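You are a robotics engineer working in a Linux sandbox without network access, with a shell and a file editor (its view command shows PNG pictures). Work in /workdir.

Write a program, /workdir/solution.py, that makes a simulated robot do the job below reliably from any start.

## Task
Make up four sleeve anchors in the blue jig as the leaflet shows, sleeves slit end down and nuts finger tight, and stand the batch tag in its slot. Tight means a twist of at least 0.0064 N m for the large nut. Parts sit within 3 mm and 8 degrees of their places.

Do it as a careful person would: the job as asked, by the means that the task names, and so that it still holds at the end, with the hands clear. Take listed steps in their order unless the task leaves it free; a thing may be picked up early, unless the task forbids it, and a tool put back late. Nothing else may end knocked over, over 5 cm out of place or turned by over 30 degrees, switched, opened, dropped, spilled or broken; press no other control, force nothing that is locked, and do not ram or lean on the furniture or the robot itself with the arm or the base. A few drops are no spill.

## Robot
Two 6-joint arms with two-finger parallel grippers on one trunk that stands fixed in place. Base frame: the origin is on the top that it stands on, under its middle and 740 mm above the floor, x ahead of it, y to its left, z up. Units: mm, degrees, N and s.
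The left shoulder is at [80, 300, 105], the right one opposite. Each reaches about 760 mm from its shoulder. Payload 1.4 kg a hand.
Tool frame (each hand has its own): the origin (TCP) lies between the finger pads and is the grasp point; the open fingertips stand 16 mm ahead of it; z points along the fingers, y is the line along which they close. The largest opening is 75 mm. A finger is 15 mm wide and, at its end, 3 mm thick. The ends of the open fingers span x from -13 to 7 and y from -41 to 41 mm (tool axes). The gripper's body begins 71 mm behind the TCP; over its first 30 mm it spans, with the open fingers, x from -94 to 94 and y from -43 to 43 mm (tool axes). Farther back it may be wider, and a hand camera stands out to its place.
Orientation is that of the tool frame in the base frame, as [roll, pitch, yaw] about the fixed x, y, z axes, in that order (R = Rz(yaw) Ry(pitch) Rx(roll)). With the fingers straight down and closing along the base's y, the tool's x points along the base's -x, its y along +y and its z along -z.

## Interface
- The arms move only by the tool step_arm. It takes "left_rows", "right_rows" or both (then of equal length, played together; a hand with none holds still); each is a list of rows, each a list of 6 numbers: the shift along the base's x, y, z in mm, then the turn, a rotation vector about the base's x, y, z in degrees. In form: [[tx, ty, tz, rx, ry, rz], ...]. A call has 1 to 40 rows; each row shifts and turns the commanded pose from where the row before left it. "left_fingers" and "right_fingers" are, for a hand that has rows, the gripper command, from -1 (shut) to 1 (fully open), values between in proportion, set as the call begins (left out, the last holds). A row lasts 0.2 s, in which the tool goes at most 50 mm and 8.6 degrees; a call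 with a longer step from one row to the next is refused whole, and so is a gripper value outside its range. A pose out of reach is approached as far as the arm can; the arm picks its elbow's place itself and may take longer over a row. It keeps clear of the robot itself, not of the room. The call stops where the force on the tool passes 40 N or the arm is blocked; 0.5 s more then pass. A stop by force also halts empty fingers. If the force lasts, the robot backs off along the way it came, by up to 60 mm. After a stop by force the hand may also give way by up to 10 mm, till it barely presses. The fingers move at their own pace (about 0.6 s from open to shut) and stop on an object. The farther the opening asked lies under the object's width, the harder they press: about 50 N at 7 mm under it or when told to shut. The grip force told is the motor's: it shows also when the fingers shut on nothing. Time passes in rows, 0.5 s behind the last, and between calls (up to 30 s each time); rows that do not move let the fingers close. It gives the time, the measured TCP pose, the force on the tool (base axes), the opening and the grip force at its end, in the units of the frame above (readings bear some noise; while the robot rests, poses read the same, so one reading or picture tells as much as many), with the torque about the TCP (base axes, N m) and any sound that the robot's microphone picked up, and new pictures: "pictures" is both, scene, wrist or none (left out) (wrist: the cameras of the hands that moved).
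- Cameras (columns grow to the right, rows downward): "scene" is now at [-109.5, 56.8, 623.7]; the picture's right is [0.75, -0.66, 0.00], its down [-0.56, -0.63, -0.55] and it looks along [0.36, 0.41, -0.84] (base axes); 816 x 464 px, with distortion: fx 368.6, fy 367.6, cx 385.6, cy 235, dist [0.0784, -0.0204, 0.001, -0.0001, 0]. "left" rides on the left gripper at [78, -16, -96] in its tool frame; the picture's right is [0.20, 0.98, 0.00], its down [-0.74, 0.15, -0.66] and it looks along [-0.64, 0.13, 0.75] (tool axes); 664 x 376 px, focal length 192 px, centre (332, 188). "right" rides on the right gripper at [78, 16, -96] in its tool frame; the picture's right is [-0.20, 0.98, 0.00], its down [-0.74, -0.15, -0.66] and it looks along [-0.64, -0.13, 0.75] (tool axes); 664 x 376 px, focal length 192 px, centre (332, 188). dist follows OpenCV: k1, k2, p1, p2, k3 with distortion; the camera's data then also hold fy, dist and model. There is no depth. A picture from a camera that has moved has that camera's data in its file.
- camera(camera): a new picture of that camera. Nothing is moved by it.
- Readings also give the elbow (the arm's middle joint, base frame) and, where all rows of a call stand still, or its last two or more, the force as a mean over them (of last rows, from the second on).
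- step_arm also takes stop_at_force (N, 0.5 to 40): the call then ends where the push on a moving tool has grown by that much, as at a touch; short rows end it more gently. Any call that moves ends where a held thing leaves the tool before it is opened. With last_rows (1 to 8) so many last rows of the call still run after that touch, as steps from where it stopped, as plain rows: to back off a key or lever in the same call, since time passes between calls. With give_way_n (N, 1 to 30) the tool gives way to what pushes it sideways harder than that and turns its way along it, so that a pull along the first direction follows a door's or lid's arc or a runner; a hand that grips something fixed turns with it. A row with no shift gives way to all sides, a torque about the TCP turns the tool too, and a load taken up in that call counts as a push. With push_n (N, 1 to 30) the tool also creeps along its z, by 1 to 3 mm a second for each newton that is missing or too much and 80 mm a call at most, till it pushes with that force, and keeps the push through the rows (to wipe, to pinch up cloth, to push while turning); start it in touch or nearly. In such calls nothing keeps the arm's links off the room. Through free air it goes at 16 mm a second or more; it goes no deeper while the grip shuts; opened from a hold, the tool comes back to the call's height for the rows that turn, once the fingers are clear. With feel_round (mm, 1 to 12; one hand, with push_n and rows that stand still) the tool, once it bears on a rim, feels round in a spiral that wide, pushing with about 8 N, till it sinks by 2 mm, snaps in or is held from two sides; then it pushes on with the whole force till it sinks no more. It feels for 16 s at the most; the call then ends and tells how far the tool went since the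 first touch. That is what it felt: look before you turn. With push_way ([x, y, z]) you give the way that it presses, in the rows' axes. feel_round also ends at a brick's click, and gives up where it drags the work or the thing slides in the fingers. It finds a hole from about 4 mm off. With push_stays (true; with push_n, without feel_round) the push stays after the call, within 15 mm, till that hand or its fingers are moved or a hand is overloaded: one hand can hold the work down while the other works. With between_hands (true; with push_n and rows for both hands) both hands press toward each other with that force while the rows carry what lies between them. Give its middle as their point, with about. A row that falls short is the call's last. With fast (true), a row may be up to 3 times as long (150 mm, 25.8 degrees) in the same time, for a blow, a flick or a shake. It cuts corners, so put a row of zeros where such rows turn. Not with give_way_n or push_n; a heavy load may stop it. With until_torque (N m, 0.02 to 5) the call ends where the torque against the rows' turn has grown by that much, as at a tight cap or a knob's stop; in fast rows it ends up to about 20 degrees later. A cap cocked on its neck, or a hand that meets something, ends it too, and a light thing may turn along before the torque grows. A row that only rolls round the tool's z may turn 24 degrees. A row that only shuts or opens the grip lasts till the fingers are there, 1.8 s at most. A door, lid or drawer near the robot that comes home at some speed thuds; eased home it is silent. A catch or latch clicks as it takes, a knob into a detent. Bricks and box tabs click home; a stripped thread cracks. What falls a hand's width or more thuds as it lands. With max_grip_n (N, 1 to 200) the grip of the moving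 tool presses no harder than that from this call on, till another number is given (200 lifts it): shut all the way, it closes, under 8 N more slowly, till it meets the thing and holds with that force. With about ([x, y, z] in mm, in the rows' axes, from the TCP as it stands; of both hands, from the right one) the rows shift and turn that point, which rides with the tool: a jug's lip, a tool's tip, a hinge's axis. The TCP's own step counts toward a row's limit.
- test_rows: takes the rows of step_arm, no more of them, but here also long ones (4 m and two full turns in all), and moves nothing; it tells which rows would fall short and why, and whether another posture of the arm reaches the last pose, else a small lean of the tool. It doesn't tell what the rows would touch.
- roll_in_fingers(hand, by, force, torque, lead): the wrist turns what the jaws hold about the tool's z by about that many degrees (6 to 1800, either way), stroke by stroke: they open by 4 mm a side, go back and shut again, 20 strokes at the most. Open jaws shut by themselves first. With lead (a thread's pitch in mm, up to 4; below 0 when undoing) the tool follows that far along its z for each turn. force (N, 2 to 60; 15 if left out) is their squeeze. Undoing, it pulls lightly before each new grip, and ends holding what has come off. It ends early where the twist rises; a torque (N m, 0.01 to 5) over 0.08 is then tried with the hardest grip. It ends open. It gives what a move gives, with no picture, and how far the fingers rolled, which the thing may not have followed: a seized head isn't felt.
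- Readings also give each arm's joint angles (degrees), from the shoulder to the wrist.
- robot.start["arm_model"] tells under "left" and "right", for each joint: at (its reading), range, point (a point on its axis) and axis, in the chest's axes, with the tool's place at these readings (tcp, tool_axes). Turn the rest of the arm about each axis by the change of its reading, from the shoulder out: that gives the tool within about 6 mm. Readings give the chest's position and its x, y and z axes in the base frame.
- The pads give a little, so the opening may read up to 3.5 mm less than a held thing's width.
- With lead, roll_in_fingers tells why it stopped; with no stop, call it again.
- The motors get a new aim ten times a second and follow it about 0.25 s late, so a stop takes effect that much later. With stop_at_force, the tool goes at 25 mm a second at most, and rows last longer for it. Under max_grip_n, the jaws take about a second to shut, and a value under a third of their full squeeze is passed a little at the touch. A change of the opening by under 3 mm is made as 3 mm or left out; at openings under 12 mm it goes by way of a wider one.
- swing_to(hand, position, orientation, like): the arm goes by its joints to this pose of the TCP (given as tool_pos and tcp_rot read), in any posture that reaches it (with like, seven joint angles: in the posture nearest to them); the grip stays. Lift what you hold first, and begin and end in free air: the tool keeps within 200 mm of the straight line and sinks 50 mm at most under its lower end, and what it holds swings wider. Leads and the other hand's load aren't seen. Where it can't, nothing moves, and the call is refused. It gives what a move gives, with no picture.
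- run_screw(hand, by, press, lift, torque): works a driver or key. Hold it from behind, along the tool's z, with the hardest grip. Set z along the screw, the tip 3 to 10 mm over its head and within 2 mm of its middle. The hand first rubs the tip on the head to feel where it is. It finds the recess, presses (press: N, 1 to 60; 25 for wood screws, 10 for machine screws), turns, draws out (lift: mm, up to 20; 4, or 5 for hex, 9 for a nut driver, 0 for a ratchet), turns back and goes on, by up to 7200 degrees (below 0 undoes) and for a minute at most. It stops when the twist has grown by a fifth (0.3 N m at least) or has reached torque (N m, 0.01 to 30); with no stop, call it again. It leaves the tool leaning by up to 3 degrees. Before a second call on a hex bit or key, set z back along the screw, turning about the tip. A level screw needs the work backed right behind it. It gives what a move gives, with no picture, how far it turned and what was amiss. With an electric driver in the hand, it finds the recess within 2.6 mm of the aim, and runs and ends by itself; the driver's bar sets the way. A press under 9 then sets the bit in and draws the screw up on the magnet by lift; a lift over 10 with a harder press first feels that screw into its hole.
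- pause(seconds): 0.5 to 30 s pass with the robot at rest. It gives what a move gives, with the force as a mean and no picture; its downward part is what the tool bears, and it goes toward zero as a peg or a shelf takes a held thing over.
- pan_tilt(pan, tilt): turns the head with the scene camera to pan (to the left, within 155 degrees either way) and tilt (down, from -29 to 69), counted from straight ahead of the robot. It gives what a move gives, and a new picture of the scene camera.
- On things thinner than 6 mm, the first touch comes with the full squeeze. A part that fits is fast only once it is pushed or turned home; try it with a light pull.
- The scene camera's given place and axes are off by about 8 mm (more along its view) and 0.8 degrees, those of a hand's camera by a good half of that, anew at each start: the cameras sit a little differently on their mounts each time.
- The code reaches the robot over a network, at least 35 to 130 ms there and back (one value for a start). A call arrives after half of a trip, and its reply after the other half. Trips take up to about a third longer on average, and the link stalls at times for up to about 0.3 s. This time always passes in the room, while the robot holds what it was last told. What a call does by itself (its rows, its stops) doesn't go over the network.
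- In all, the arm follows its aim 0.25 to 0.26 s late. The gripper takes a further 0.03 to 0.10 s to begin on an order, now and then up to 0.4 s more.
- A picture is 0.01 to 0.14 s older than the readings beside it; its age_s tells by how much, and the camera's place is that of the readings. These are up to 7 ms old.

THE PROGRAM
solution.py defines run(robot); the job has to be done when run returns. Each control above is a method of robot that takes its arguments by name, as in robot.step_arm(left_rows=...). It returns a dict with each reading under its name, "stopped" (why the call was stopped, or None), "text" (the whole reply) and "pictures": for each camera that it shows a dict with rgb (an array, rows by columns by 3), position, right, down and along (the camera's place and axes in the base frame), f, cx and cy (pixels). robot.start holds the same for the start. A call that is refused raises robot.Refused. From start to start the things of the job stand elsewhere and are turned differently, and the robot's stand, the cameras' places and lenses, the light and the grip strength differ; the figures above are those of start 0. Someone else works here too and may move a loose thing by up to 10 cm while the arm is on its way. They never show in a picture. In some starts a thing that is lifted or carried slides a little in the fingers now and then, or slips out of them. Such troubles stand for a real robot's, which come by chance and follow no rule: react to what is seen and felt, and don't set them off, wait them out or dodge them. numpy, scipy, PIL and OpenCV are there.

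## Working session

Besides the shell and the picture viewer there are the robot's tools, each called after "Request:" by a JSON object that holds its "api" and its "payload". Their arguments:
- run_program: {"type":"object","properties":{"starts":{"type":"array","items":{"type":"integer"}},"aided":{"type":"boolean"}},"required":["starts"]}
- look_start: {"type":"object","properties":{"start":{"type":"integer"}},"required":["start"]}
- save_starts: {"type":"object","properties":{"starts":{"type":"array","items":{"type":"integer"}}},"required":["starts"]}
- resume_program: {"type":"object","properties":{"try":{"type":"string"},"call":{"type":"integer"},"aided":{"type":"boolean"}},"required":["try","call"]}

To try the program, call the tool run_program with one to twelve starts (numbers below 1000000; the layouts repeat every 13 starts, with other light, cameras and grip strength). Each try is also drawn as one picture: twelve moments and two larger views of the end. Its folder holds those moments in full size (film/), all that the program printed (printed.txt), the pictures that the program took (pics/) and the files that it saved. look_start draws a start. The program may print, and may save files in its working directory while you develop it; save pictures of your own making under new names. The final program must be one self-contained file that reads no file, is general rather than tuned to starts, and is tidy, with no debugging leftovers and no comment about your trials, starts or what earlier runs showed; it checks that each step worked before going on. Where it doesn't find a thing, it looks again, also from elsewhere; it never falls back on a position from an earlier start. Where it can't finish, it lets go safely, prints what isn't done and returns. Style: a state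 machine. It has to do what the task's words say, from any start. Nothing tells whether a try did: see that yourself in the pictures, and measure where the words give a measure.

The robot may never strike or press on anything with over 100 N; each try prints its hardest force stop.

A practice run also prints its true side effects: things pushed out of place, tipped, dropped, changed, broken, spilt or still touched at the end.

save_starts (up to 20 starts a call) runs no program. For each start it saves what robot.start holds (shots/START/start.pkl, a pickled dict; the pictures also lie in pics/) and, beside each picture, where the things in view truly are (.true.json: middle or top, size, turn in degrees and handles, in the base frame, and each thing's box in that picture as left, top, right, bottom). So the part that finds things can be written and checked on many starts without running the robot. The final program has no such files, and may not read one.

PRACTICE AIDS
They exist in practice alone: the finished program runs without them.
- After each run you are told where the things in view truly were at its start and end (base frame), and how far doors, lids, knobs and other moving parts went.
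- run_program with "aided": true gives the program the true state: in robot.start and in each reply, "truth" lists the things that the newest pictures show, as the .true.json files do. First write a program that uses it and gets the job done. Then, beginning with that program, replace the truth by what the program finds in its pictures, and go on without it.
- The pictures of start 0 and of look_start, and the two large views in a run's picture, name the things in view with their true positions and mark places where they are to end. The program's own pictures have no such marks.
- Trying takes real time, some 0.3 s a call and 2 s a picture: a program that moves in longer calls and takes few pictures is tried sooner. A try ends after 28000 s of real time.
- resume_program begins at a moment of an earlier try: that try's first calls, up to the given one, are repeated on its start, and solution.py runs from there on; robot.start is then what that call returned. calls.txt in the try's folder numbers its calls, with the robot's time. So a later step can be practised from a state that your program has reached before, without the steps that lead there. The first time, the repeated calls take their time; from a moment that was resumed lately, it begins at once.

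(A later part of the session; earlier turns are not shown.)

View /workdir/tmp/a.png

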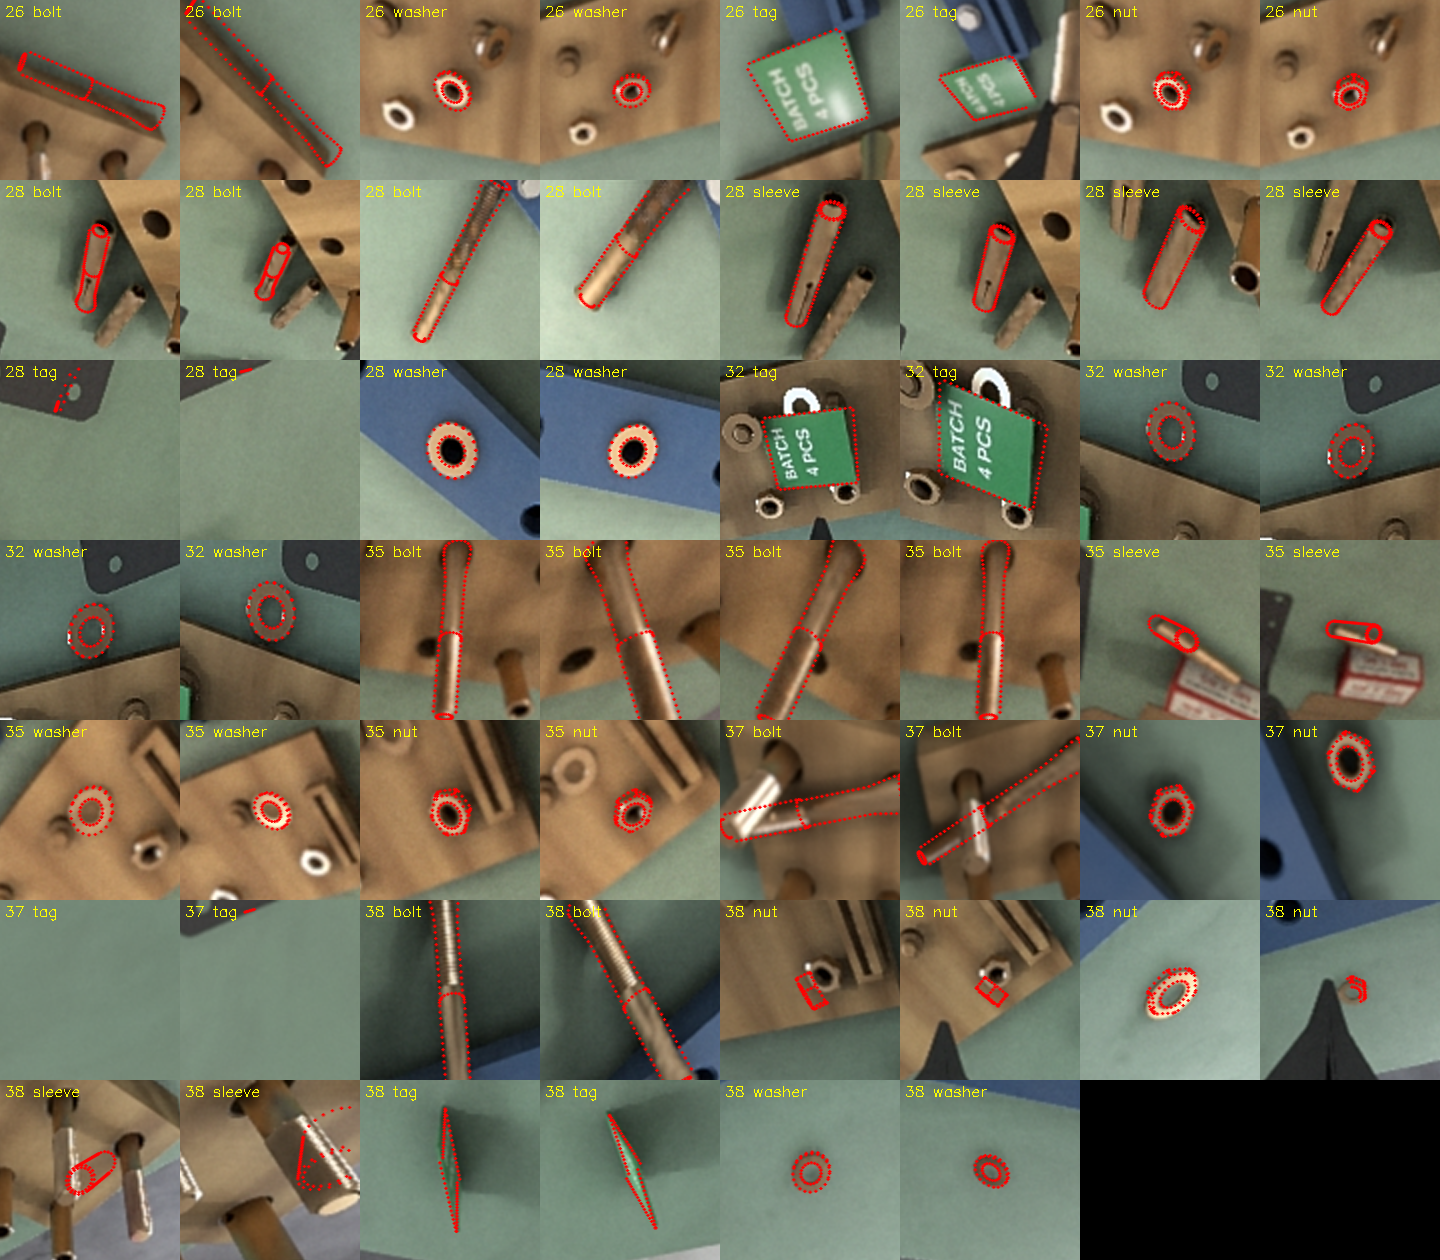

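```bash
cd /workdir && ls && wc -l src/*.py dev/hook.py && cat mk.sh && cat src/a_geo.py src/b_vis.py
```

```text
__pycache__
dev
kin.py
mk.sh
pics
runs
shots
solution.py
src
start0
tmp
   53 src/a_geo.py
  301 src/b_vis.py
  100 src/c_arm.py
  156 src/d_world.py
   66 src/e_parts.py
  208 src/f_hand.py
   74 src/g_eye.py
  138 src/g_search.py
  344 src/h_job.py
   33 dev/hook.py
 1473 total
#!/bin/bash
cd /workdir
if [ -z "$1" ]; then cat src/[a-y]_*.py dev/hook.py > solution.py; else cat src/[a-y]_*.py dev/hook.py dev/$1.py > solution.py; fi
python3 -m py_compile solution.py
from collections import namedtuple
from copy import copy

import cv2
import numpy as np
from numpy.linalg import inv, norm


# ---------------------------------------------------------------- rigid motions

def pose(x=0.0, y=0.0, z=0.0, rx=0.0, ry=0.0, rz=0.0):
    """4 x 4 matrix from a shift (mm) and a rotation vector (degrees)."""
    T = np.eye(4)
    T[:3, :3] = cv2.Rodrigues(np.radians([rx, ry, rz]))[0]
    T[:3, 3] = x, y, z
    return T


def turn_of(R):
    """Rotation vector (degrees) of a rotation by less than half a turn."""
    v = np.array([R[2, 1] - R[1, 2], R[0, 2] - R[2, 0], R[1, 0] - R[0, 1]]) / 2
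    angle = np.arctan2(norm(v), (np.trace(R[:3, :3]) - 1) / 2)
    return np.degrees(v * angle / max(norm(v), 1e-12))


def six(T):
    return np.r_[T[:3, 3], turn_of(T)]


def frame(axes, origin):
    u, _, vt = np.linalg.svd(np.array(axes, float).T)
    T = pose(*origin)
    T[:3, :3] = u @ vt
    return T


def apply(T, points):
    return np.asarray(points, float) @ T[:3, :3].T + T[:3, 3]


def heading(v):
    return np.degrees(np.arctan2(v[1], v[0]))


def wrap(angle, period=360):
    return (angle + period / 2) % period - period / 2


def hand_pose(point, yaw=0.0, lean=0.0):
    """Fingers down at a point, leaning outward towards the heading yaw."""
    return pose(*point, rz=yaw) @ pose(ry=180 - lean)


# ---------------------------------------------------------------- shapes

def line(a, b, count):
    a, b = np.asarray(a, float), np.asarray(b, float)
    along = (np.arange(count)[:, None] + 0.5) / count
    return a + (b - a) * along, np.tile((b - a) / norm(b - a), (count, 1))


def circle(x, y, z, radius, count=20):
    a = np.arange(count) * 2 * np.pi / count
    return (np.c_[x + radius * np.cos(a), y + radius * np.sin(a), np.full(count, z)],
            np.c_[-np.sin(a), np.cos(a), np.zeros(count)])


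class Marks:
    """Edges that lie on a surface and hide nothing."""

    def __init__(self, *edges):
        self.fixed = list(edges)
        self.corners = np.zeros((0, 3))

    def edges(self, eye):
        return self.fixed

    def hides(self, eye, points):
        return np.zeros(len(points), bool)

    def balls(self):
        return np.zeros((0, 4))


class Finger(Marks):
    """One jaw (side +1 or -1) in the tool frame."""

    def __init__(self, side, width):
        def at(x, y, z):
            return [x, side * (width / 2 + y), z]

        tip, knee, root = at(7, 2.8, 16), at(7, 7.6, -10.9), at(7.4, 18.6, -38)
        edges = [line(tip, knee, 10), line(knee, root, 12), line(at(7, 0.4, 16), at(7, 2.4, 16), 2)]
        if side > 0 or width > 42:
            edges.append(line(at(-6, 0, 15), at(-41.3, 1.6, -25), 16))
        super().__init__(*edges)
        self.corners = np.array([at(7, 0, 16), tip, knee, root, at(-5, 0, 16), at(-5, 2.8, 16),
                                 at(7, 0, -60), at(8, 27, -60), at(-50, 2, -35), at(-50, 2, -60)])


class Box:
    def __init__(self, low, high):
        self.low, self.high = np.array(low, float), np.array(high, float)
        self.corners = np.array([[x, y, z] for x in (low[0], high[0]) for y in (low[1], high[1])
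                                 for z in (low[2], high[2])], float)
        counts = np.maximum(2, (self.high - self.low) // 4).astype(int)
        self.fixed = [line(self.corners[i], self.corners[i + bit], count)
                      for bit, count in zip((4, 2), counts) for i in range(8)
                      if not i & bit and (i & 1 or low[2] == 0)]

    def edges(self, eye):
        return self.fixed

    def hides(self, eye, points):
        ray = points - eye + 1e-9
        a, b = (self.low + 0.2 - eye) / ray, (self.high - 0.2 - eye) / ray
        enter, leave = np.minimum(a, b).max(1), np.maximum(a, b).min(1)
        return (enter < leave) & (enter < 1) & (leave > 0)

    def distance(self, points):
        beyond = np.maximum(self.low - points, points - self.high)
        return norm(np.maximum(beyond, 0), axis=1) + np.minimum(beyond.max(1), 0)

    def balls(self):
        """Its top, as rows of x, y, z and a radius."""
        x, y = np.meshgrid(*(np.linspace(a, b, int((b - a) / 12) + 2) for a, b in zip(self.low[:2], self.high)))
        return np.c_[x.ravel(), y.ravel(), np.full(x.size, self.high[2]), np.zeros(x.size)]


class Screen(Box):
    """A box that hides things but is not looked for."""

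    def edges(self, eye):
        return []


class Rod:
    """An upright cylinder, wider at its foot by flare; only the edges named in show are looked for."""

    def __init__(self, x, y, radius, bottom, top, show="top sides", flare=0.0):
        self.middle, self.radius, self.bottom, self.top = np.array([x, y], float), radius, bottom, top
        self.show, self.flare = show, flare
        self.corners = np.vstack([circle(x, y, z, radius)[0] for z in (bottom, top)])

    def edges(self, eye):
        found = [circle(*self.middle, z, self.radius)
                 for z, name in ((self.top, "top"), (self.bottom, "bottom")) if name in self.show]
        view = eye[:2] - self.middle
        for side in (1, -1) if "sides" in self.show else ():
            a = np.arctan2(view[1], view[0]) + side * np.arccos(min(1, self.radius / norm(view)))
            low, high = self.middle + np.outer([self.radius + self.flare, self.radius], [np.cos(a), np.sin(a)])
            found.append(line([*low, self.bottom], [*high, self.top], int((self.top - self.bottom) / 3) + 1))
        return found

    def hides(self, eye, points):
        ray, start = points - eye + 1e-9, eye[:2] - self.middle
        a, b = (ray[:, :2] ** 2).sum(1), ray[:, :2] @ start
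        root = np.sqrt(np.maximum(b * b - a * (start @ start - (self.radius - 0.2) ** 2), 0))
        low, high = (self.bottom - eye[2]) / ray[:, 2], (self.top - 0.2 - eye[2]) / ray[:, 2]
        enter = np.maximum((-b - root) / a, np.minimum(low, high))
        leave = np.minimum((-b + root) / a, np.maximum(low, high))
        return (enter < leave) & (enter < 1) & (leave > 0)

    def distance(self, points):
        beyond = np.c_[norm(points[:, :2] - self.middle, axis=1) - self.radius,
                       np.maximum(self.bottom - points[:, 2], points[:, 2] - self.top)]
        return norm(np.maximum(beyond, 0), axis=1) + np.minimum(beyond.max(1), 0)

    def balls(self):
        """Its rim and its shaft, as rows of x, y, z and a radius."""
        shaft = [[*self.middle, z, self.radius] for z in np.arange(self.top - self.radius, self.bottom, -10)]
        return np.vstack([np.c_[circle(*self.middle, self.top, self.radius, 6)[0], np.zeros(6)], *shaft])


class Hexagon(Rod):
    """A nut's body, with two flats facing along yaw + 90 degrees."""

    def __init__(self, x, y, flats, bottom, top, yaw):
        super().__init__(x, y, flats / 2, bottom, top)
        a = np.radians(yaw + 60 * np.arange(7))
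        low, high = (np.c_[x + flats / 3 ** 0.5 * np.cos(a), y + flats / 3 ** 0.5 * np.sin(a), np.full(7, z)]
                     for z in (bottom + 0.5, top - 0.5))
        self.corners = np.vstack([low, high])
        self.fixed = [line(a, b, 4) for k in range(6)
                      for a, b in ((low[k], low[k + 1]), (high[k], high[k + 1]), (low[k], high[k]))]

    def edges(self, eye):
        return self.fixed


# ---------------------------------------------------------------- pictures

Fit = namedtuple("Fit", "pose hessian gradient score count")


def worth(fit):
    """Edge points that were found, less those that were missed."""
    return fit.count * (fit.score - 0.35)


class Picture:
    """An undistorted picture, with a map for each colour that is looked for."""

    def __init__(self, shot):
        self.f, self.centre = shot["f"], np.array([shot["cx"], shot["cy"]]) - 0.5
        self.given = frame([shot["right"], shot["down"], shot["along"]], shot["position"])
        self.rgb = shot["rgb"]
        if shot.get("dist") is not None:
            lens = np.array([[self.f, 0, self.centre[0]], [0, self.f, self.centre[1]], [0, 0, 1]])
            self.rgb = cv2.undistort(self.rgb, lens, np.array(shot["dist"], float))
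        self.smooth = cv2.GaussianBlur(self.rgb.astype(np.float32), (0, 0), 0.6)
        red, green, blue = np.log(self.smooth + 6).transpose(2, 0, 1)
        hue = green - (red + blue) / 2
        table = hue > np.percentile(hue, 85)
        self.green = hue - np.median(hue[table])
        self.warm = red - blue - np.median((red - blue)[table])
        self.light = green - np.median(green[table])
        self.maps = {"wood": np.clip((self.warm - 0.2) / 0.3, 0, 1),
                     "blue": np.clip((-self.warm - 0.2) / 0.3, 0, 1),
                     "dark": np.clip((-self.light - 0.3) / 0.4, 0, 1) * np.clip((0.55 - abs(self.warm)) / 0.2, 0, 1)}
        self.clear = np.ones(self.warm.shape, np.float32)

    def project(self, points):
        return self.f * points[..., :2] / np.maximum(points[..., 2:], 1) + self.centre

    def sample(self, image, uv, border=cv2.BORDER_REPLICATE):
        uv = uv.astype(np.float32)
        return cv2.remap(image, uv[..., 0], uv[..., 1], cv2.INTER_LINEAR, borderMode=border)

    def silhouette(self, shapes, T):
        mask = np.zeros(self.warm.shape, np.uint8)
        for shape in shapes:
            corners = apply(T, shape.corners)
            corners = corners[corners[:, 2] > 5]
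            if len(corners) > 2:
                cv2.fillConvexPoly(mask, cv2.convexHull(np.int32(self.project(corners) * 16)), 1, shift=4)
        return mask.astype(np.float32)

    def cover(self, shapes, T, margin):
        """Rule out the pixels that these shapes take up."""
        self.clear = self.clear * (1 - cv2.dilate(self.silhouette(shapes, T), np.ones((2 * margin + 1,) * 2)))

    def only_green(self):
        """This picture with all ruled out that is not next to a strong green."""
        other = copy(self)
        other.clear = cv2.dilate(np.float32(self.green > 0.15), np.ones((5, 5)))
        return other

    def visible(self, shapes, T):
        """Edge points in view: on the model, in the picture, their normals and their shape."""
        eye = inv(T)[:3, 3]
        edges = [(x, d, np.full(len(x), k)) for k, shape in enumerate(shapes) for x, d in shape.edges(eye)]
        X, along, owner = map(np.concatenate, zip(*edges))
        seen = apply(T, X)
        uv = self.project(seen)
        size = np.array(self.warm.shape[::-1])
        keep = (seen[:, 2] > 20) & (uv > 4).all(1) & (uv < size - 5).all(1)
        keep &= self.sample(self.clear, uv[:, None])[:, 0] > 0.9
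        raised = X + np.array([[0, 0, 2.5 * isinstance(shape, Marks)] for shape in shapes])[owner]
        for shape in shapes:
            keep &= ~shape.hides(eye, raised)
        along = self.project(apply(T, X + 0.1 * along)) - uv
        along /= norm(along, axis=1, keepdims=True) + 1e-12
        return X[keep], uv[keep], along[keep, ::-1] * [1, -1], owner[keep]

    def profiles(self, image, uv, normal, reach, step):
        offsets = np.arange(-reach, reach + 0.01, step)
        across = offsets[None, :, None] * normal[:, None]
        along = normal[:, ::-1] * [1, -1]
        return offsets, sum(self.sample(image, (uv + k * along)[:, None] + across) for k in (-1, 0, 1)) / 3

    @staticmethod
    def peak(offsets, strength, spread):
        inner = strength[:, 1:-1]
        tops = (inner >= strength[:, :-2]) & (inner > strength[:, 2:])
        k = np.argmax(np.where(tops, inner * np.exp(-0.5 * (offsets[1:-1] / spread) ** 2), -1), 1) + 1
        a, b, c = (strength[np.arange(len(k)), k + i] for i in (-1, 0, 1))
        shift = np.clip(0.5 * (a - c) / np.minimum(a - 2 * b + c, -1e-9), -1, 1)
        return offsets[k] + shift * (offsets[1] - offsets[0]), b * tops.any(1)

    def match_outline(self, shapes, T, reach, colour):
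        """Coarse: where the thing's colour ends, across its outline."""
        X, uv, normal, _ = self.visible(shapes, T)
        if len(X):
            inner, outer = self.sample(self.silhouette(shapes, T), np.stack([uv - 2 * normal, uv + 2 * normal], 1)).T
            rim = abs(inner - outer) > 0.8
            X, uv, normal = X[rim], uv[rim], (normal * np.sign(inner - outer)[:, None])[rim]
        if not len(X):
            return X, uv, normal, np.zeros(0)
        offsets, values = self.profiles(self.maps[colour], uv, normal, reach + 3, 1.0)
        total = np.cumsum(values, 1)
        shift, strength = self.peak(offsets[3:-3] + 0.5, (2 * total[:, 3:-3] - total[:, :-6] - total[:, 6:]) / 3, reach)
        uv = uv + normal * shift[:, None]
        return X, uv, normal, (strength > 0.4) * self.sample(self.clear, (uv + 2 * normal)[:, None])[:, 0]

    def match_edges(self, shapes, T, reach):
        """Fine: the nearest edge. Where a block meets its shadow only the hue counts."""
        X, uv, normal, owner = self.visible(shapes, T)
        if not len(X):
            return X, uv, normal, np.zeros(0)
        offsets, values = self.profiles(self.smooth, uv, normal, reach + 1, 0.5)
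        strength, weight = norm(values[:, 2:] - values[:, :-2], axis=2), np.ones(len(X))
        height = np.array([shape.high[2] if isinstance(shape, Box) else 0 for shape in shapes])[owner]
        foot = (X[:, 2] == 0) & (height > 0)
        if foot.any():
            hue = self.profiles(self.warm, uv[foot], normal[foot], reach + 1, 0.5)[1]
            strength[foot] = 60 * abs(hue[:, 2:] - hue[:, :-2])
            tops = self.project(apply(T, np.c_[X[foot, :2], height[foot]]))
            weight[foot] = 0.5 * (abs(((tops - uv[foot]) * normal[foot]).sum(1)) > 4)
        shift, strength = self.peak(offsets[1:-1], strength, 0.6 * reach)
        return X, uv + normal * shift[:, None], normal, weight * np.clip((strength - 4) / 12, 0, 1)

    def fit(self, shapes, guess, spread, colour=None, coarse=(), fine=(3, 2.5, 2, 2)):
        """Pose of the shapes in the camera's frame, from a guess and its covariance."""
        T, prior = guess, inv(spread)
        for stage, reach in enumerate((*coarse, *fine)):
            X, hit, normal, weight = (self.match_outline(shapes, T, reach, colour) if stage < len(coarse)
                                      else self.match_edges(shapes, T, reach))
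            scale, step = reach / 3, np.zeros(6)
            for _ in range(4):
                T = T @ pose(*step)
                seen = apply(T, X)
                miss = ((self.project(seen) - hit) * normal).sum(1)
                slope = np.c_[normal, -(normal * seen[:, :2]).sum(1) / seen[:, 2]] * self.f / seen[:, 2:] @ T[:3, :3]
                J = np.c_[slope, np.radians(np.cross(X, slope))]
                trust = weight / (1 + (miss / scale) ** 2) ** 2 / (2 * scale) ** 2
                hessian, gradient = J.T @ (J * trust[:, None]), J.T @ (trust * miss)
                step = -np.linalg.solve(hessian + prior, gradient + prior @ six(inv(guess) @ T))
        score = (weight * np.exp(-0.5 * (miss / 0.6) ** 2)).sum() / max(len(X), 1)
        return Fit(T, hessian, gradient, score, len(X))

    def search(self, camera, block, colour, count=3):
        """Likely places (x, y, yaw) of a block of that colour, from a map of the table."""
        cell, half = 5, 36
        x, y = np.meshgrid(np.arange(-150, 700, cell), np.arange(-350, 950, cell))
        seen = apply(inv(camera), np.dstack([x, y, np.full(x.shape, 0.7 * block.high[2])]))
        uv = self.project(seen)
        known = self.sample(self.clear, uv, cv2.BORDER_CONSTANT) * (seen[..., 2] > 20)
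        match = np.float32((2 * self.sample(self.maps[colour], uv) - 1) * known)
        u, v = np.meshgrid(*[np.arange(-half, half + 1) * cell] * 2)
        scores = []
        for yaw in np.radians(np.arange(0, 180, 6)):
            outside = np.maximum(abs(u * np.cos(yaw) + v * np.sin(yaw)) - block.high[0],
                                 abs(v * np.cos(yaw) - u * np.sin(yaw)) - block.high[1])
            kernel = np.float32((outside < 0) - 0.6 * ((outside > 10) & (outside < 35)))
            scores.append(cv2.filter2D(match, -1, kernel, borderType=cv2.BORDER_CONSTANT) / (outside < 0).sum())
        best, turn, places = np.max(scores, 0), 6 * np.argmax(scores, 0), []
        while len(places) < count and best.max() > 0.6:
            k = np.unravel_index(best.argmax(), best.shape)
            places.append((x[k], y[k], turn[k]))
            best[np.hypot(x - x[k], y - y[k]) < 60] = 0
        return places
```

```bash
cd /workdir && cat src/c_arm.py src/d_world.py
```

```text
# ---------------------------------------------------------------- the arm

JOINTS = [0, 1, 3, 4, 5, 6]
FRICTION = 0.28        # degrees by which a moving joint trails its command


class Chain:
    """Kinematics of the left arm as its readings give it."""

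    def __init__(self, start):
        model, chest = start["arm_model"]["left"], np.array(start["chest position"])
        self.rest = np.array(model["at"])[JOINTS]
        self.low, self.high = np.array(model["range"])[JOINTS].T
        self.low[5], self.high[5] = self.low[5] + 6, self.high[5] - 6
        self.points = np.array(model["point"])[JOINTS] + chest
        self.axes = np.array(model["axis"])[JOINTS]
        self.axes /= norm(self.axes, axis=1, keepdims=True)
        self.tool = frame(model["tool_axes"], model["tcp"] + chest)
        self.foot = self.points[0, :2]

    def links(self, q):
        T, links = np.eye(4), []
        for point, axis, angle in zip(self.points, self.axes, q - self.rest):
            T = T @ pose(*point, *axis * angle) @ pose(*-point)
            links.append(T)
        return np.array(links)

    def forward(self, q):
        return self.links(q)[-1] @ self.tool

    def inverse(self, goal, q):
        """Joint angles near q for a pose, or None where there are none."""
        for _ in range(25):
            links = self.links(q)
            T = links[-1] @ self.tool
            miss = np.r_[goal[:3, 3] - T[:3, 3], turn_of(goal @ inv(T))]
            if norm(miss) < 1e-3:
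                return q
            axes = np.einsum("kij,kj->ki", links[:, :3, :3], self.axes)
            points = np.einsum("kij,kj->ki", links[:, :3, :3], self.points) + links[:, :3, 3]
            step = np.linalg.lstsq(np.c_[np.radians(np.cross(axes, T[:3, 3] - points)), axes].T, miss, rcond=None)[0]
            q = q + step * min(1, 25 / abs(step).max())
        return None

    def margin(self, q):
        return -np.inf if q is None else min((q - self.low).min(), (self.high - q).min())


class Arm:
    """Moves the left arm through joint angles, making up for its sag and friction."""

    def __init__(self, robot):
        self.robot, self.chain = robot, Chain(robot.start)
        self.sag, self.drag = np.zeros(6), np.zeros(6)
        self.read(robot.start)
        self.command = self.q

    def read(self, reply):
        roll, pitch, yaw = reply["left_tcp_rot"]
        self.reply, self.width, self.force = reply, reply["left_gripper_width"], np.array(reply["left_ft_force"])
        self.reading = pose(*reply["left_tool_pos"], rz=yaw) @ pose(ry=pitch) @ pose(rx=roll)
        self.q = self.chain.inverse(self.reading, np.array(reply["left_joint angles"])[JOINTS])

    def rows(self, poses):
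        poses = [self.chain.forward(self.command), *poses]
        return [np.r_[b[:3, 3] - a[:3, 3], turn_of(b @ inv(a))].tolist() for a, b in zip(poses, poses[1:])]

    def permits(self, way, poses):
        """Whether the robot would take these poses, coming by way of another."""
        short = self.robot.test_rows(left_rows=self.rows([way, *poses])).get("left hand would fall short", "")
        return short.split("(")[0].strip() in ("", "row 1")

    def follow(self, path, free=True, rest=1, **options):
        """Run through a list of joint angles, one a row; free says that nothing is touched."""
        before, last, drag, commands = self.q, self.q, self.drag, []
        for q in path:
            way = FRICTION * np.sign(q - last)
            drag = way + (drag - way) * np.exp(-abs(q - last) / 0.15)
            commands.append(np.clip(q + self.sag + drag, self.chain.low + 0.3, self.chain.high - 0.3))
            last = q
        self.read(self.robot.step_arm(left_rows=self.rows(map(self.chain.forward, commands)) + [[0] * 6] * rest, **options))
        self.command = commands[-1] if commands else self.command
        if self.reply["stopped"] or "reach" in self.reply["text"]:
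            self.command, self.drag = self.q + self.sag, np.zeros(6)
            return False
        lag = self.command - self.q
        if free and norm(self.force) < 6:
            moved = 1 - np.exp(-(np.minimum(abs(self.q - before), 3) / 0.6) ** 2)
            self.sag = self.sag + 0.6 * moved * (lag - drag - self.sag)
            self.sag = np.clip(self.sag, lag - 1.3 * FRICTION, lag + 1.3 * FRICTION)
        self.drag = np.clip(lag - self.sag, -1.3 * FRICTION, 1.3 * FRICTION)
        return True

    def between(self, start, goal):
        """Rows of joint angles in which every joint turns evenly."""
        travel = norm(self.chain.forward(goal)[:3, 3] - self.chain.forward(start)[:3, 3])
        count = int(np.clip(max(abs(goal - start).sum() / 6.5, travel / 25), 1, 37)) + 1
        return list(np.linspace(start, goal, count + 1)[1:])


# ---------------------------------------------------------------- the world

HOLES = (-84, -28, 28, 84)
PEGS = (-62, -6, 50, 106)
SLOT = np.array([[-13.1, 124, 24.1], [-7.1, 124, 24.1], [-7.1, 177.1, 24.1], [-13.1, 177.1, 24.1]])
BLOCKS = {
    "jig": [Box([-23.5, -114, 0], [23.5, 114, 35.2]), Box([-23.5, -138.1, 0], [23.5, -113, 8.7]),
            Box([-23.5, 113, 0], [23.5, 184.5, 8.7]), Box([-18.5, 120.3, 8.7], [-2.5, 180.9, 24.1]),
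            Marks(*(line(SLOT[k - 1], SLOT[k], (14, 2)[k % 2]) for k in range(4))),
            Marks(*(circle(0, y, 33.9, 8.26, 24) for y in HOLES))],
    "rack": [Box([-108, -52, 0], [108, 52, 34]),
             Marks(*(circle(x, y, 34, 9, 16) for x in HOLES for y in (30, -30)))],
    "board": [Box([-132, -56, 0], [132, 56, 14]), Screen([-128, -31, 14], [-112, 31, 28]),
              *(Rod(x, -28, radius, 14, top, "") for x in PEGS for radius, top in ((9, 23), (5, 28)))]}
COLOURS = {"jig": "blue", "rack": "wood", "board": "wood"}


class World:
    """One Kalman filter for the arm's errors, the camera's mount and the three blocks."""

    BASE, BEND, OFFSET, MOUNT, PLAY = slice(0, 3), slice(3, 8), slice(8, 11), slice(11, 17), slice(17, 23)
    PLACES = {"jig": slice(23, 26), "rack": slice(26, 29), "board": slice(29, 32)}
    SPREAD = np.r_[8, 1.5, 1.5, [2.2] * 5, 1, 1, 4, [5] * 3, [0.45] * 3, [0.6] * 3, [0.2] * 3, 5, 5, 1, [40, 40, 12] * 2]

    def __init__(self, arm):
        self.arm = arm
        self.given_mount = inv(arm.reading) @ Picture(arm.reply["pictures"]["left"]).given
        self.x = np.zeros(32)
        self.P = np.diag(self.SPREAD ** 2)
        self.found, self.seen_from = set(), arm.reading

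    def ends(self, x):
        """What lies before and behind the read chain, and the errors of its joints."""
        z, roll, pitch = x[self.BASE]
        foot = self.arm.chain.foot
        return (pose(*foot, z, roll, pitch) @ pose(*-foot), np.r_[0, x[self.BEND]],
                pose(*x[self.OFFSET]) @ pose(*x[self.PLAY]))

    def tool(self, x=None, q=None):
        base, bend, tip = self.ends(self.x if x is None else x)
        return base @ self.arm.chain.forward((self.arm.q if q is None else q) + bend) @ tip

    def joints(self, tool, near):
        """The joint readings at which the tool truly has that pose."""
        base, bend, tip = self.ends(self.x)
        q = self.arm.chain.inverse(inv(base) @ tool @ inv(tip), near + bend)
        return None if q is None else q - bend

    def mount(self, x=None):
        return self.given_mount @ pose(*(self.x if x is None else x)[self.MOUNT])

    def camera(self, x=None):
        return self.tool(x) @ self.mount(x)

    def place(self, name, x=None):
        px, py, yaw = (self.x if x is None else x)[self.PLACES[name]]
        return pose(px, py, rz=yaw)

    def view(self, name, x):
        """Pose of a block, or of the hand, in the camera's frame."""
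        return inv(self.mount(x)) if name == "hand" else inv(self.camera(x)) @ self.place(name, x)

    def linear(self, name, x):
        T = self.view(name, x)
        back = inv(T)
        return T, np.array([six(back @ self.view(name, x + 1e-3 * d)) for d in np.eye(len(x))]).T / 1e-3

    def moved(self):
        """Let the filter forget what a move of the arm may have changed."""
        step = six(inv(self.seen_from) @ self.arm.reading)
        keep = 0.9 * np.exp(-(norm(step[:3]) + 3 * norm(step[3:])) / 60)
        scale, noise = np.ones(len(self.x)), np.zeros(len(self.x))
        scale[self.PLAY], noise[self.PLAY] = keep, (1 - keep ** 2) * self.SPREAD[self.PLAY] ** 2
        noise[self.PLACES["rack"]] = noise[self.PLACES["board"]] = 0.3, 0.3, 0.05
        self.x, self.P = self.x * scale, self.P * np.outer(scale, scale) + np.diag(noise)
        self.seen_from = self.arm.reading

    def loosened(self, name, place):
        """State and covariance with a block put down anew at a rough place."""
        x, P, part = self.x.copy(), self.P.copy(), self.PLACES[name]
        x[part], P[part], P[:, part] = place, 0, 0
        P[part, part] = np.diag([30, 30, 12]) ** 2
        return x, P

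    def measure(self, picture, name, shapes, x, P, coarse):
        T, J = self.linear(name, x)
        return picture.fit(shapes, T, J @ P @ J.T + 1e-3 * np.eye(6), COLOURS.get(name, "dark"), coarse)

    def absorb(self, name, fit, trust=1.0):
        prior, start = inv(self.P), self.x
        for _ in range(2):
            T, J = self.linear(name, self.x)
            pull = trust * J.T @ (fit.gradient + fit.hessian @ six(inv(fit.pose) @ T)) + prior @ (self.x - start)
            self.P = inv(prior + trust * J.T @ fit.hessian @ J)
            self.x = self.x - self.P @ pull

    def fingers(self):
        return [Finger(side, self.arm.width) for side in (1, -1)]

    def see_fingers(self, picture):
        """Correct the camera's mount from the outline of the empty fingers."""
        fits = [self.measure(picture, "hand", self.fingers(), self.x, self.P, ())]
        if "hand" not in self.found:
            for shift in np.vstack([np.eye(3), -np.eye(3), np.zeros(3)]) * 8:
                x = self.x.copy()
                x[self.MOUNT][:3] += shift
                fits += [self.measure(picture, "hand", self.fingers(), x, self.P, coarse)
                         for coarse in ((20, 14, 9, 6, 4), (10, 6, 4))]
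        fit = max(fits, key=lambda f: f.score)
        if fit.score > 0.78:
            self.found.add("hand")
            self.absorb("hand", fit, 0.5)
        return fit

    def track(self, picture, name, shapes):
        """Correct the estimate from a block that is about where it was last seen."""
        fit = self.measure(picture, name, shapes, self.x, self.P, ())
        if fit.count < 60:
            return fit
        if fit.score < 0.6:
            fit = max(fit, self.measure(picture, name, shapes, self.x, self.P, (14, 9, 6, 4)), key=lambda f: f.score)
        if fit.score < 0.45 and fit.count > 150:
            doubt = self.P + np.diag(self.SPREAD ** 2) / 2
            free = self.grope(picture, name, shapes, self.x, doubt)
            if worth(free) > max(worth(fit), 0) + 0.16 * fit.count:
                note('    HEAL', name, fit.score, free.score, six(inv(fit.pose) @ free.pose))  # dev
                self.P, fit = doubt, free
        if fit.score > 0.42:
            self.absorb(name, fit)
        return fit

    def grope(self, picture, name, shapes, x, P):
        """The best of several fits that begin far off."""
        T, J = self.linear(name, x)
        return max((picture.fit(shapes, T, J @ P @ J.T, COLOURS[name], (24, 16, 10, 6, 4), (*middle, 3, 2.5, 2, 2))
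                    for middle in ((), (6, 4), (12, 8, 6, 4))), key=worth)

    def find(self, picture, name, shapes, least):
        """Look for a block anywhere on the table; a place counts if it scores better than least."""
        options = []
        for px, py, yaw in picture.search(self.camera(), shapes[0], COLOURS[name]):
            for flip in (0, 180):
                if name in self.found and abs(wrap(yaw + flip - self.x[self.PLACES[name]][2])) > 90:
                    continue
                x, P = self.loosened(name, (px, py, yaw + flip))
                fit = self.grope(picture, name, shapes, x, P)
                options.append((fit.score * min(1, fit.count / 200), fit, x, P))
        score, fit, x, P = max(options, key=lambda option: option[0], default=(0, None, None, None))
        if score <= least:
            return None
        self.x, self.P = x, P
        self.absorb(name, fit, 1 if name in self.found else 0.1)
        self.found.add(name)
        return fit
```

```bash
cd /workdir && cat src/e_parts.py src/f_hand.py
```

```text
# ---------------------------------------------------------------- the parts

# Heights are in mm. foot: in the holder; grip: of the TCP over the part's foot; lift: where the foot
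# is clear of the holder; mouth: where it meets the jig or the bolt; seat: where it ends.
Kind = namedtuple("Kind", "name holder spots foot grip opening widths leans lift mouth seat bulk outline")

BOLT = Kind("bolt", "rack", [(u, 30) for u in HOLES], 8, 68, 30, (8.5, 13), (20, 24, 28, 32), 112, 35, 8,
            Rod(0, 0, 7, 0, 100, ""),
            [Rod(0, 0, 7.5, 0, 1.5, "bottom"), Rod(0, 0, 5.4, 1.5, 18, "sides", 2.2),
             Rod(0, 0, 5.4, 18, 54.5, "sides"), Rod(0, 0, 6, 54.5, 98.5, "sides bottom"),
             Marks(circle(0, 0, 100, 4.2))])
SLEEVE = Kind("sleeve", "rack", [(u, -30) for u in HOLES], 8, 46, 31, (13, 17), (20, 24, 28, 32), 70, 108, 19,
              Rod(0, 0, 8, 0, 76, ""),
              [Rod(0, 0, 7.9, 0, 76, "top sides bottom"), Marks(circle(0, 0, 76, 6.6))])
WASHER = Kind("washer", "board", [(u, -28) for u in PEGS], 23, 9, 37, (19, 25), (8, 12, 16, 20), 50, 108, 95,
              Rod(0, 0, 12, 0, 2.5, ""),
              [Rod(0, 0, 11.9, 0, 2.4, "top bottom"), Marks(circle(0, 0, 2.4, 6.6))])
NUT = Kind("nut", "board", [(u, 28) for u in PEGS], 14, 17.5, 35, (16.5, 22.5), (0, 4, 8, 12, 16), 45, 108, 97.5,
           Rod(0, 0, 10.8, 0, 10, ""),
           [Hexagon(0, 0, 18.8, 0, 10, 0), Marks(circle(0, 0, 10, 6.3))])
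TAG = Kind("tag", "board", [(-120, 0)], 14, 44, 30, (-1, 4), (0, 4, 8, 12), 50, 24, 9,
           Box([-25, -1, 0], [25, 1, 56]),
           [Marks(line([-25, -1, 0], [25, -1, 0], 16), line([-25, 1, 56], [25, 1, 56], 16),
                  line([-25, 1, 0], [-25, 1, 56], 18), line([25, -1, 0], [25, -1, 56], 18))])
STACK = (BOLT, SLEEVE, WASHER, NUT)


def spread_about(height, shift, turn):
    """Covariance of a part's foot when it may shift, and turn about a point at that height."""
    lever = np.eye(6)
    lever[0, 4], lever[1, 3] = -np.radians(height), np.radians(height)
    return lever @ np.diag(np.r_[shift, turn] ** 2) @ lever.T


def best_fit(picture, shapes, guesses, spread):
    """Try every guess roughly, then refine the likeliest few."""
    rough = sorted(guesses, key=lambda guess: -worth(picture.fit(shapes, guess, spread, fine=(2.5,))))
    return max((picture.fit(shapes, guess, spread) for guess in rough[:4]), key=worth)


class Stock:
    """Where each part is: in its holder, or on one of the jig's places."""

    def __init__(self):
        self.kept = {kind.name: list(kind.spots) for kind in (*STACK, TAG)}
        self.fitted = {kind.name: [] for kind in (*STACK, TAG)}

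    def standing(self, block):
        """The parts that stand in a block, each as (kind, x, y, height of its foot)."""
        if block == "jig":
            return [(kind, x, y, kind.seat) for kind in (*STACK, TAG) for x, y in self.fitted[kind.name]]
        return [(kind, x, y, kind.foot) for kind in (*STACK, TAG) if kind.holder == block
                for x, y in self.kept[kind.name]]

    def shapes(self, block):
        """A block with the parts in it. Those in the jig only hide what lies behind them."""
        shapes = list(BLOCKS[block])
        for kind, x, y, z in self.standing(block):
            if kind is TAG:
                shapes.append(Screen([x - 2, y - 26, z], [x + 2, y + 26, z + 56]))
            elif block == "jig" or kind is NUT:
                shapes.append(Rod(x, y, kind.bulk.radius + 1, z, z + kind.bulk.top, ""))
            else:
                radius, show = {"bolt": (6, "top sides"), "sleeve": (8, "top sides"), "washer": (12, "top")}[kind.name]
                shapes.append(Rod(x, y, radius, max(z, BLOCKS[block][0].high[2]), z + kind.bulk.top - (kind is BOLT), show))
        return shapes


# ---------------------------------------------------------------- the hand

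HOUSING = [Box([-55, -45, -130], [30, 45, -66]), Box([30, -44, -130], [96, 12, -76])]
# A jaw in slices from its tip: how far back it reaches, its thickness, and from and to which z.
JAW = ((-13, 4, 4, 16), (-27, 8, -11, 4), (-42, 13, -25, -11), (-50, 19, -40, -25), (-50, 23, -52, -40),
       (-50, 27, -66, -52))


class Stopped(Exception):
    """A move did not get to its end."""


class Dropped(Exception):
    """The part has left the fingers."""


class Hand:
    """Takes the tool to true poses, clear of the things on the table."""

    def __init__(self, arm, world, stock):
        self.arm, self.world, self.stock, self.foot = arm, world, stock, arm.chain.foot
        self.kind = None                               # what is held
        self.taken = self.held = np.eye(4)             # its pose in the tool frame, at first and now

    def bearing(self, point):
        return heading(point[:2] - self.foot)

    def polar(self, radius, bearing, z, lean=0, turn=0):
        a = np.radians(bearing)
        return hand_pose([*(self.foot + radius * np.array([np.cos(a), np.sin(a)])), z], bearing + turn, lean)

    def overlook(self, radius, bearing, turn=0):
        """A high pose from which the table is seen at that distance from the arm's foot."""
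        return self.polar(radius, bearing, 150 + 0.5 * (radius - 170), 0.18 * (radius - 170), turn)

    def radius(self, point):
        return norm(point[:2] - self.foot)

    def joints(self, T, margin=1.5):
        """Joint angles for a pose, or None where it is out of reach."""
        bearing = self.bearing(T[:3, 3])
        q = self.world.joints(T, np.array([-bearing, 10, 100, 60, 90, wrap(heading(-T[:2, 0]) - bearing)]))
        return q if self.arm.chain.margin(q) > margin else None

    def highest(self, T, wish):
        """That pose raised by as much of wish as the arm reaches."""
        return next((pose(z=z) @ T for z in np.arange(wish, 0, -6) if self.joints(pose(z=z) @ T, 2.5) is not None), T)

    def drawn_in(self, T, radius):
        """That pose, no farther from the arm's foot than radius."""
        out = T[:2, 3] - self.foot
        return pose(*out * min(0, radius / norm(out) - 1)) @ T

    def allows(self, poses, room):
        """Whether the arm can take these poses with that much room between the hand and its own body."""
        joints = [self.joints(T, 3) for T in poses]
        if any(q is None for q in joints):
            return False
        tried = [self.drawn_in(T, self.radius(T[:3, 3]) - room) for T in poses if self.radius(T[:3, 3]) < 250]
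        tried += [self.drawn_in(T, self.radius(T[:3, 3]) - room / 3) for T in map(self.arm.chain.forward, joints)]
        return self.arm.permits(self.polar(280, self.bearing(poses[0][:3, 3]), 150, 10), tried)

    def obstacles(self):
        balls = [np.zeros((0, 4))]
        for name in self.world.found & set(BLOCKS):
            own = np.vstack([shape.balls() for shape in self.stock.shapes(name)])
            balls.append(np.c_[apply(self.world.place(name), own[:, :3]), own[:, 3]])
        return np.vstack(balls)

    def clearance(self, T, balls, width, tips=True):
        """Least distance of the hand and its load from the obstacles and the table."""
        boxes = HOUSING + [Box([back, min(a, b), z0], [8, max(a, b), z1])
                           for back, thick, z0, z1 in JAW[0 if tips else 2:]
                           for a, b in np.outer([1, -1], [width / 2, width / 2 + thick])]
        solids = [(box, T) for box in boxes] + ([(self.kind.bulk, T @ self.held)] if self.kind else [])
        balls = balls[norm(balls[:, :2] - T[:2, 3], axis=1) < 170]
        return min(min((solid.distance(apply(inv(X), balls[:, :3])) - balls[:, 3]).min(initial=99),
                       apply(X, solid.corners)[:, 2].min()) for solid, X in solids)

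    def follow(self, path, look=False, **options):
        if any(q is None for q in path):
            raise Stopped("out of reach")
        if look:
            options.update(pictures="wrist", rest=max(2, options.get("rest", 0)))
        done = self.arm.follow(path, **options)
        note('      .', self.arm.robot.n, self.world.tool()[:3, 3], 'F', self.arm.force, 'w', self.arm.width, self.arm.reply['stopped'] or '', [l for l in self.arm.reply['text'].split('\n') if 'reach' in l or 'sound' in l] or '')  # dev
        if self.kind and ("left the" in (self.arm.reply["stopped"] or "") or self.arm.width < self.kind.widths[0] - 3):
            raise Dropped
        if not done:
            raise Stopped(self.arm.reply["stopped"] or "out of reach")

    def slide(self, T, step=12, **options):
        """Go to a pose in a straight line."""
        now, q, path = self.world.tool(), self.arm.q, []
        shift, turn = T[:3, 3] - now[:3, 3], turn_of(T @ inv(now))
        count = int(min(37, max(norm(shift) / step, norm(turn) / 5) + 1))
        for share in np.arange(1, count + 1) / count:
            X = pose(0, 0, 0, *turn * share) @ now
            X[:3, 3] = now[:3, 3] + shift * share
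            path.append(self.world.joints(X, q))
            q = q if path[-1] is None else path[-1]
        self.follow(path, **options)

    def settle(self, T, point=(0, 0, 0), within=0.45, tries=4):
        """Nudge the tool until a point of it is where that pose puts it."""
        for _ in range(tries):
            miss = apply(self.world.tool(), point) - apply(T, point)
            if norm(miss[:2]) < within and abs(miss[2]) < 1.2 or norm(self.arm.force) > 6:
                return
            self.slide(T, rest=0)

    def travel(self, T, **options):
        """Swing to a pose, by the first of a few routes that is clear."""
        goal = self.joints(T, 0.5)
        if goal is None:
            raise Stopped("out of reach")
        rise, fall = (self.joints(self.highest(self.drawn_in(X, 280), max(0, 190 - X[2, 3])), 0.5)
                      for X in (self.world.tool(), T))
        balls, best = self.obstacles(), (-np.inf, None)
        for route in ([goal], [fall, goal], [rise, goal], [rise, fall, goal]):
            if all(q is not None for q in route):
                legs = [self.arm.between(a, b) for a, b in zip([self.arm.q, *route], route)]
                gap = min(self.clearance(self.world.tool(q=q), balls, self.arm.width) for leg in legs for q in leg)
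                if gap > best[0] + 1:
                    best = gap, legs
                if gap > 12:
                    break
        note('    travel legs', len(best[1]), 'gap', best[0])  # dev
        for leg in best[1][:-1]:
            self.follow(leg, rest=0)
        self.follow(best[1][-1], **options)

    def spin(self, points, yaws, lean=0, step=18, **options):
        """Turn the tool about the upright, from one point and yaw to another."""
        count = int(np.ceil(abs(yaws[1] - yaws[0]) / step)) + 1
        path = [self.joints(hand_pose(point, yaw, lean), 0.3)
                for point, yaw in zip(np.linspace(*points, count), np.linspace(*yaws, count))]
        self.follow(path[1:], free=False, fast=True, **options)

    def twist(self, count):
        """Mean of some readings of the torque about the upright."""
        total = 0.0
        for _ in range(count):
            self.arm.follow([], free=False)
            total += self.arm.reply["left_wrist_torque"][2]
        return total / count

    def set_fingers(self, width, rest=3, **options):
        self.follow([], free=False, rest=rest, left_fingers=width / 37.5 - 1, **options)

    def part(self):
        """Pose of the held part."""
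        return self.world.tool() @ self.held

    def carrying(self, part):
        """The tool's pose that gives the held part this one."""
        return part @ inv(self.held)


class Winder:
    """Turns a nut down by half turns. The aim at either end of a stroke is corrected by its last miss."""

    PITCH, GRIP, OPENING = 1.75, 20.5, 28

    def __init__(self, hand, axis, height):
        self.hand, self.axis, self.height = hand, axis, height
        self.yaws, self.bias = hand.bearing(axis) + np.array([90, -90]), np.zeros((2, 3))

    def point(self):
        return np.r_[self.axis, self.height + self.GRIP]

    def miss(self):
        return self.hand.world.tool()[:3, 3] - self.point()

    def begin(self):
        """Come down on the nut from above."""
        hand, above = self.hand, np.r_[self.axis, 134]
        hand.slide(hand_pose(above, heading(-hand.world.tool()[:2, 0])), left_fingers=self.OPENING / 37.5 - 1, rest=0)
        hand.spin((above, above), (heading(-hand.world.tool()[:2, 0]) + 1, self.yaws[0]))
        hand.slide(hand_pose(self.point(), self.yaws[0]), step=6)
        hand.settle(hand_pose(self.point(), self.yaws[0]), within=0.6, tries=2)

    def turn(self, press, squeeze):
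        """Shut the fingers and turn, aiming lower than the nut by press."""
        start, self.height = self.point(), max(NUT.seat, self.height - self.PITCH / 2)
        self.hand.set_fingers(0, rest=1, max_grip_n=squeeze)
        if self.hand.arm.width < NUT.widths[0]:
            self.hand.set_fingers(self.OPENING)
            raise Stopped("no nut between the fingers")
        self.hand.spin(self.bias + [start, self.point()] - [0, 0, press], self.yaws)
        note('    stroke', self.height, self.miss(), self.bias.ravel(), self.hand.arm.force, self.hand.arm.reply['left_wrist_torque'], self.hand.arm.width)  # dev

    def ease(self):
        self.hand.slide(hand_pose(self.point() + self.bias[1], self.yaws[1]), free=False, rest=0)

    def let_go(self):
        self.hand.set_fingers(self.OPENING, rest=1)
        self.bias[1, :2] -= 0.6 * self.miss()[:2]

    def turn_back(self):
        self.hand.spin(self.bias[::-1] + self.point(), self.yaws[::-1], step=24)
        note('    back', self.miss())  # dev
        self.bias[0] -= 0.7 * self.miss()
        self.bias[1, 2] = self.bias[0, 2]
```

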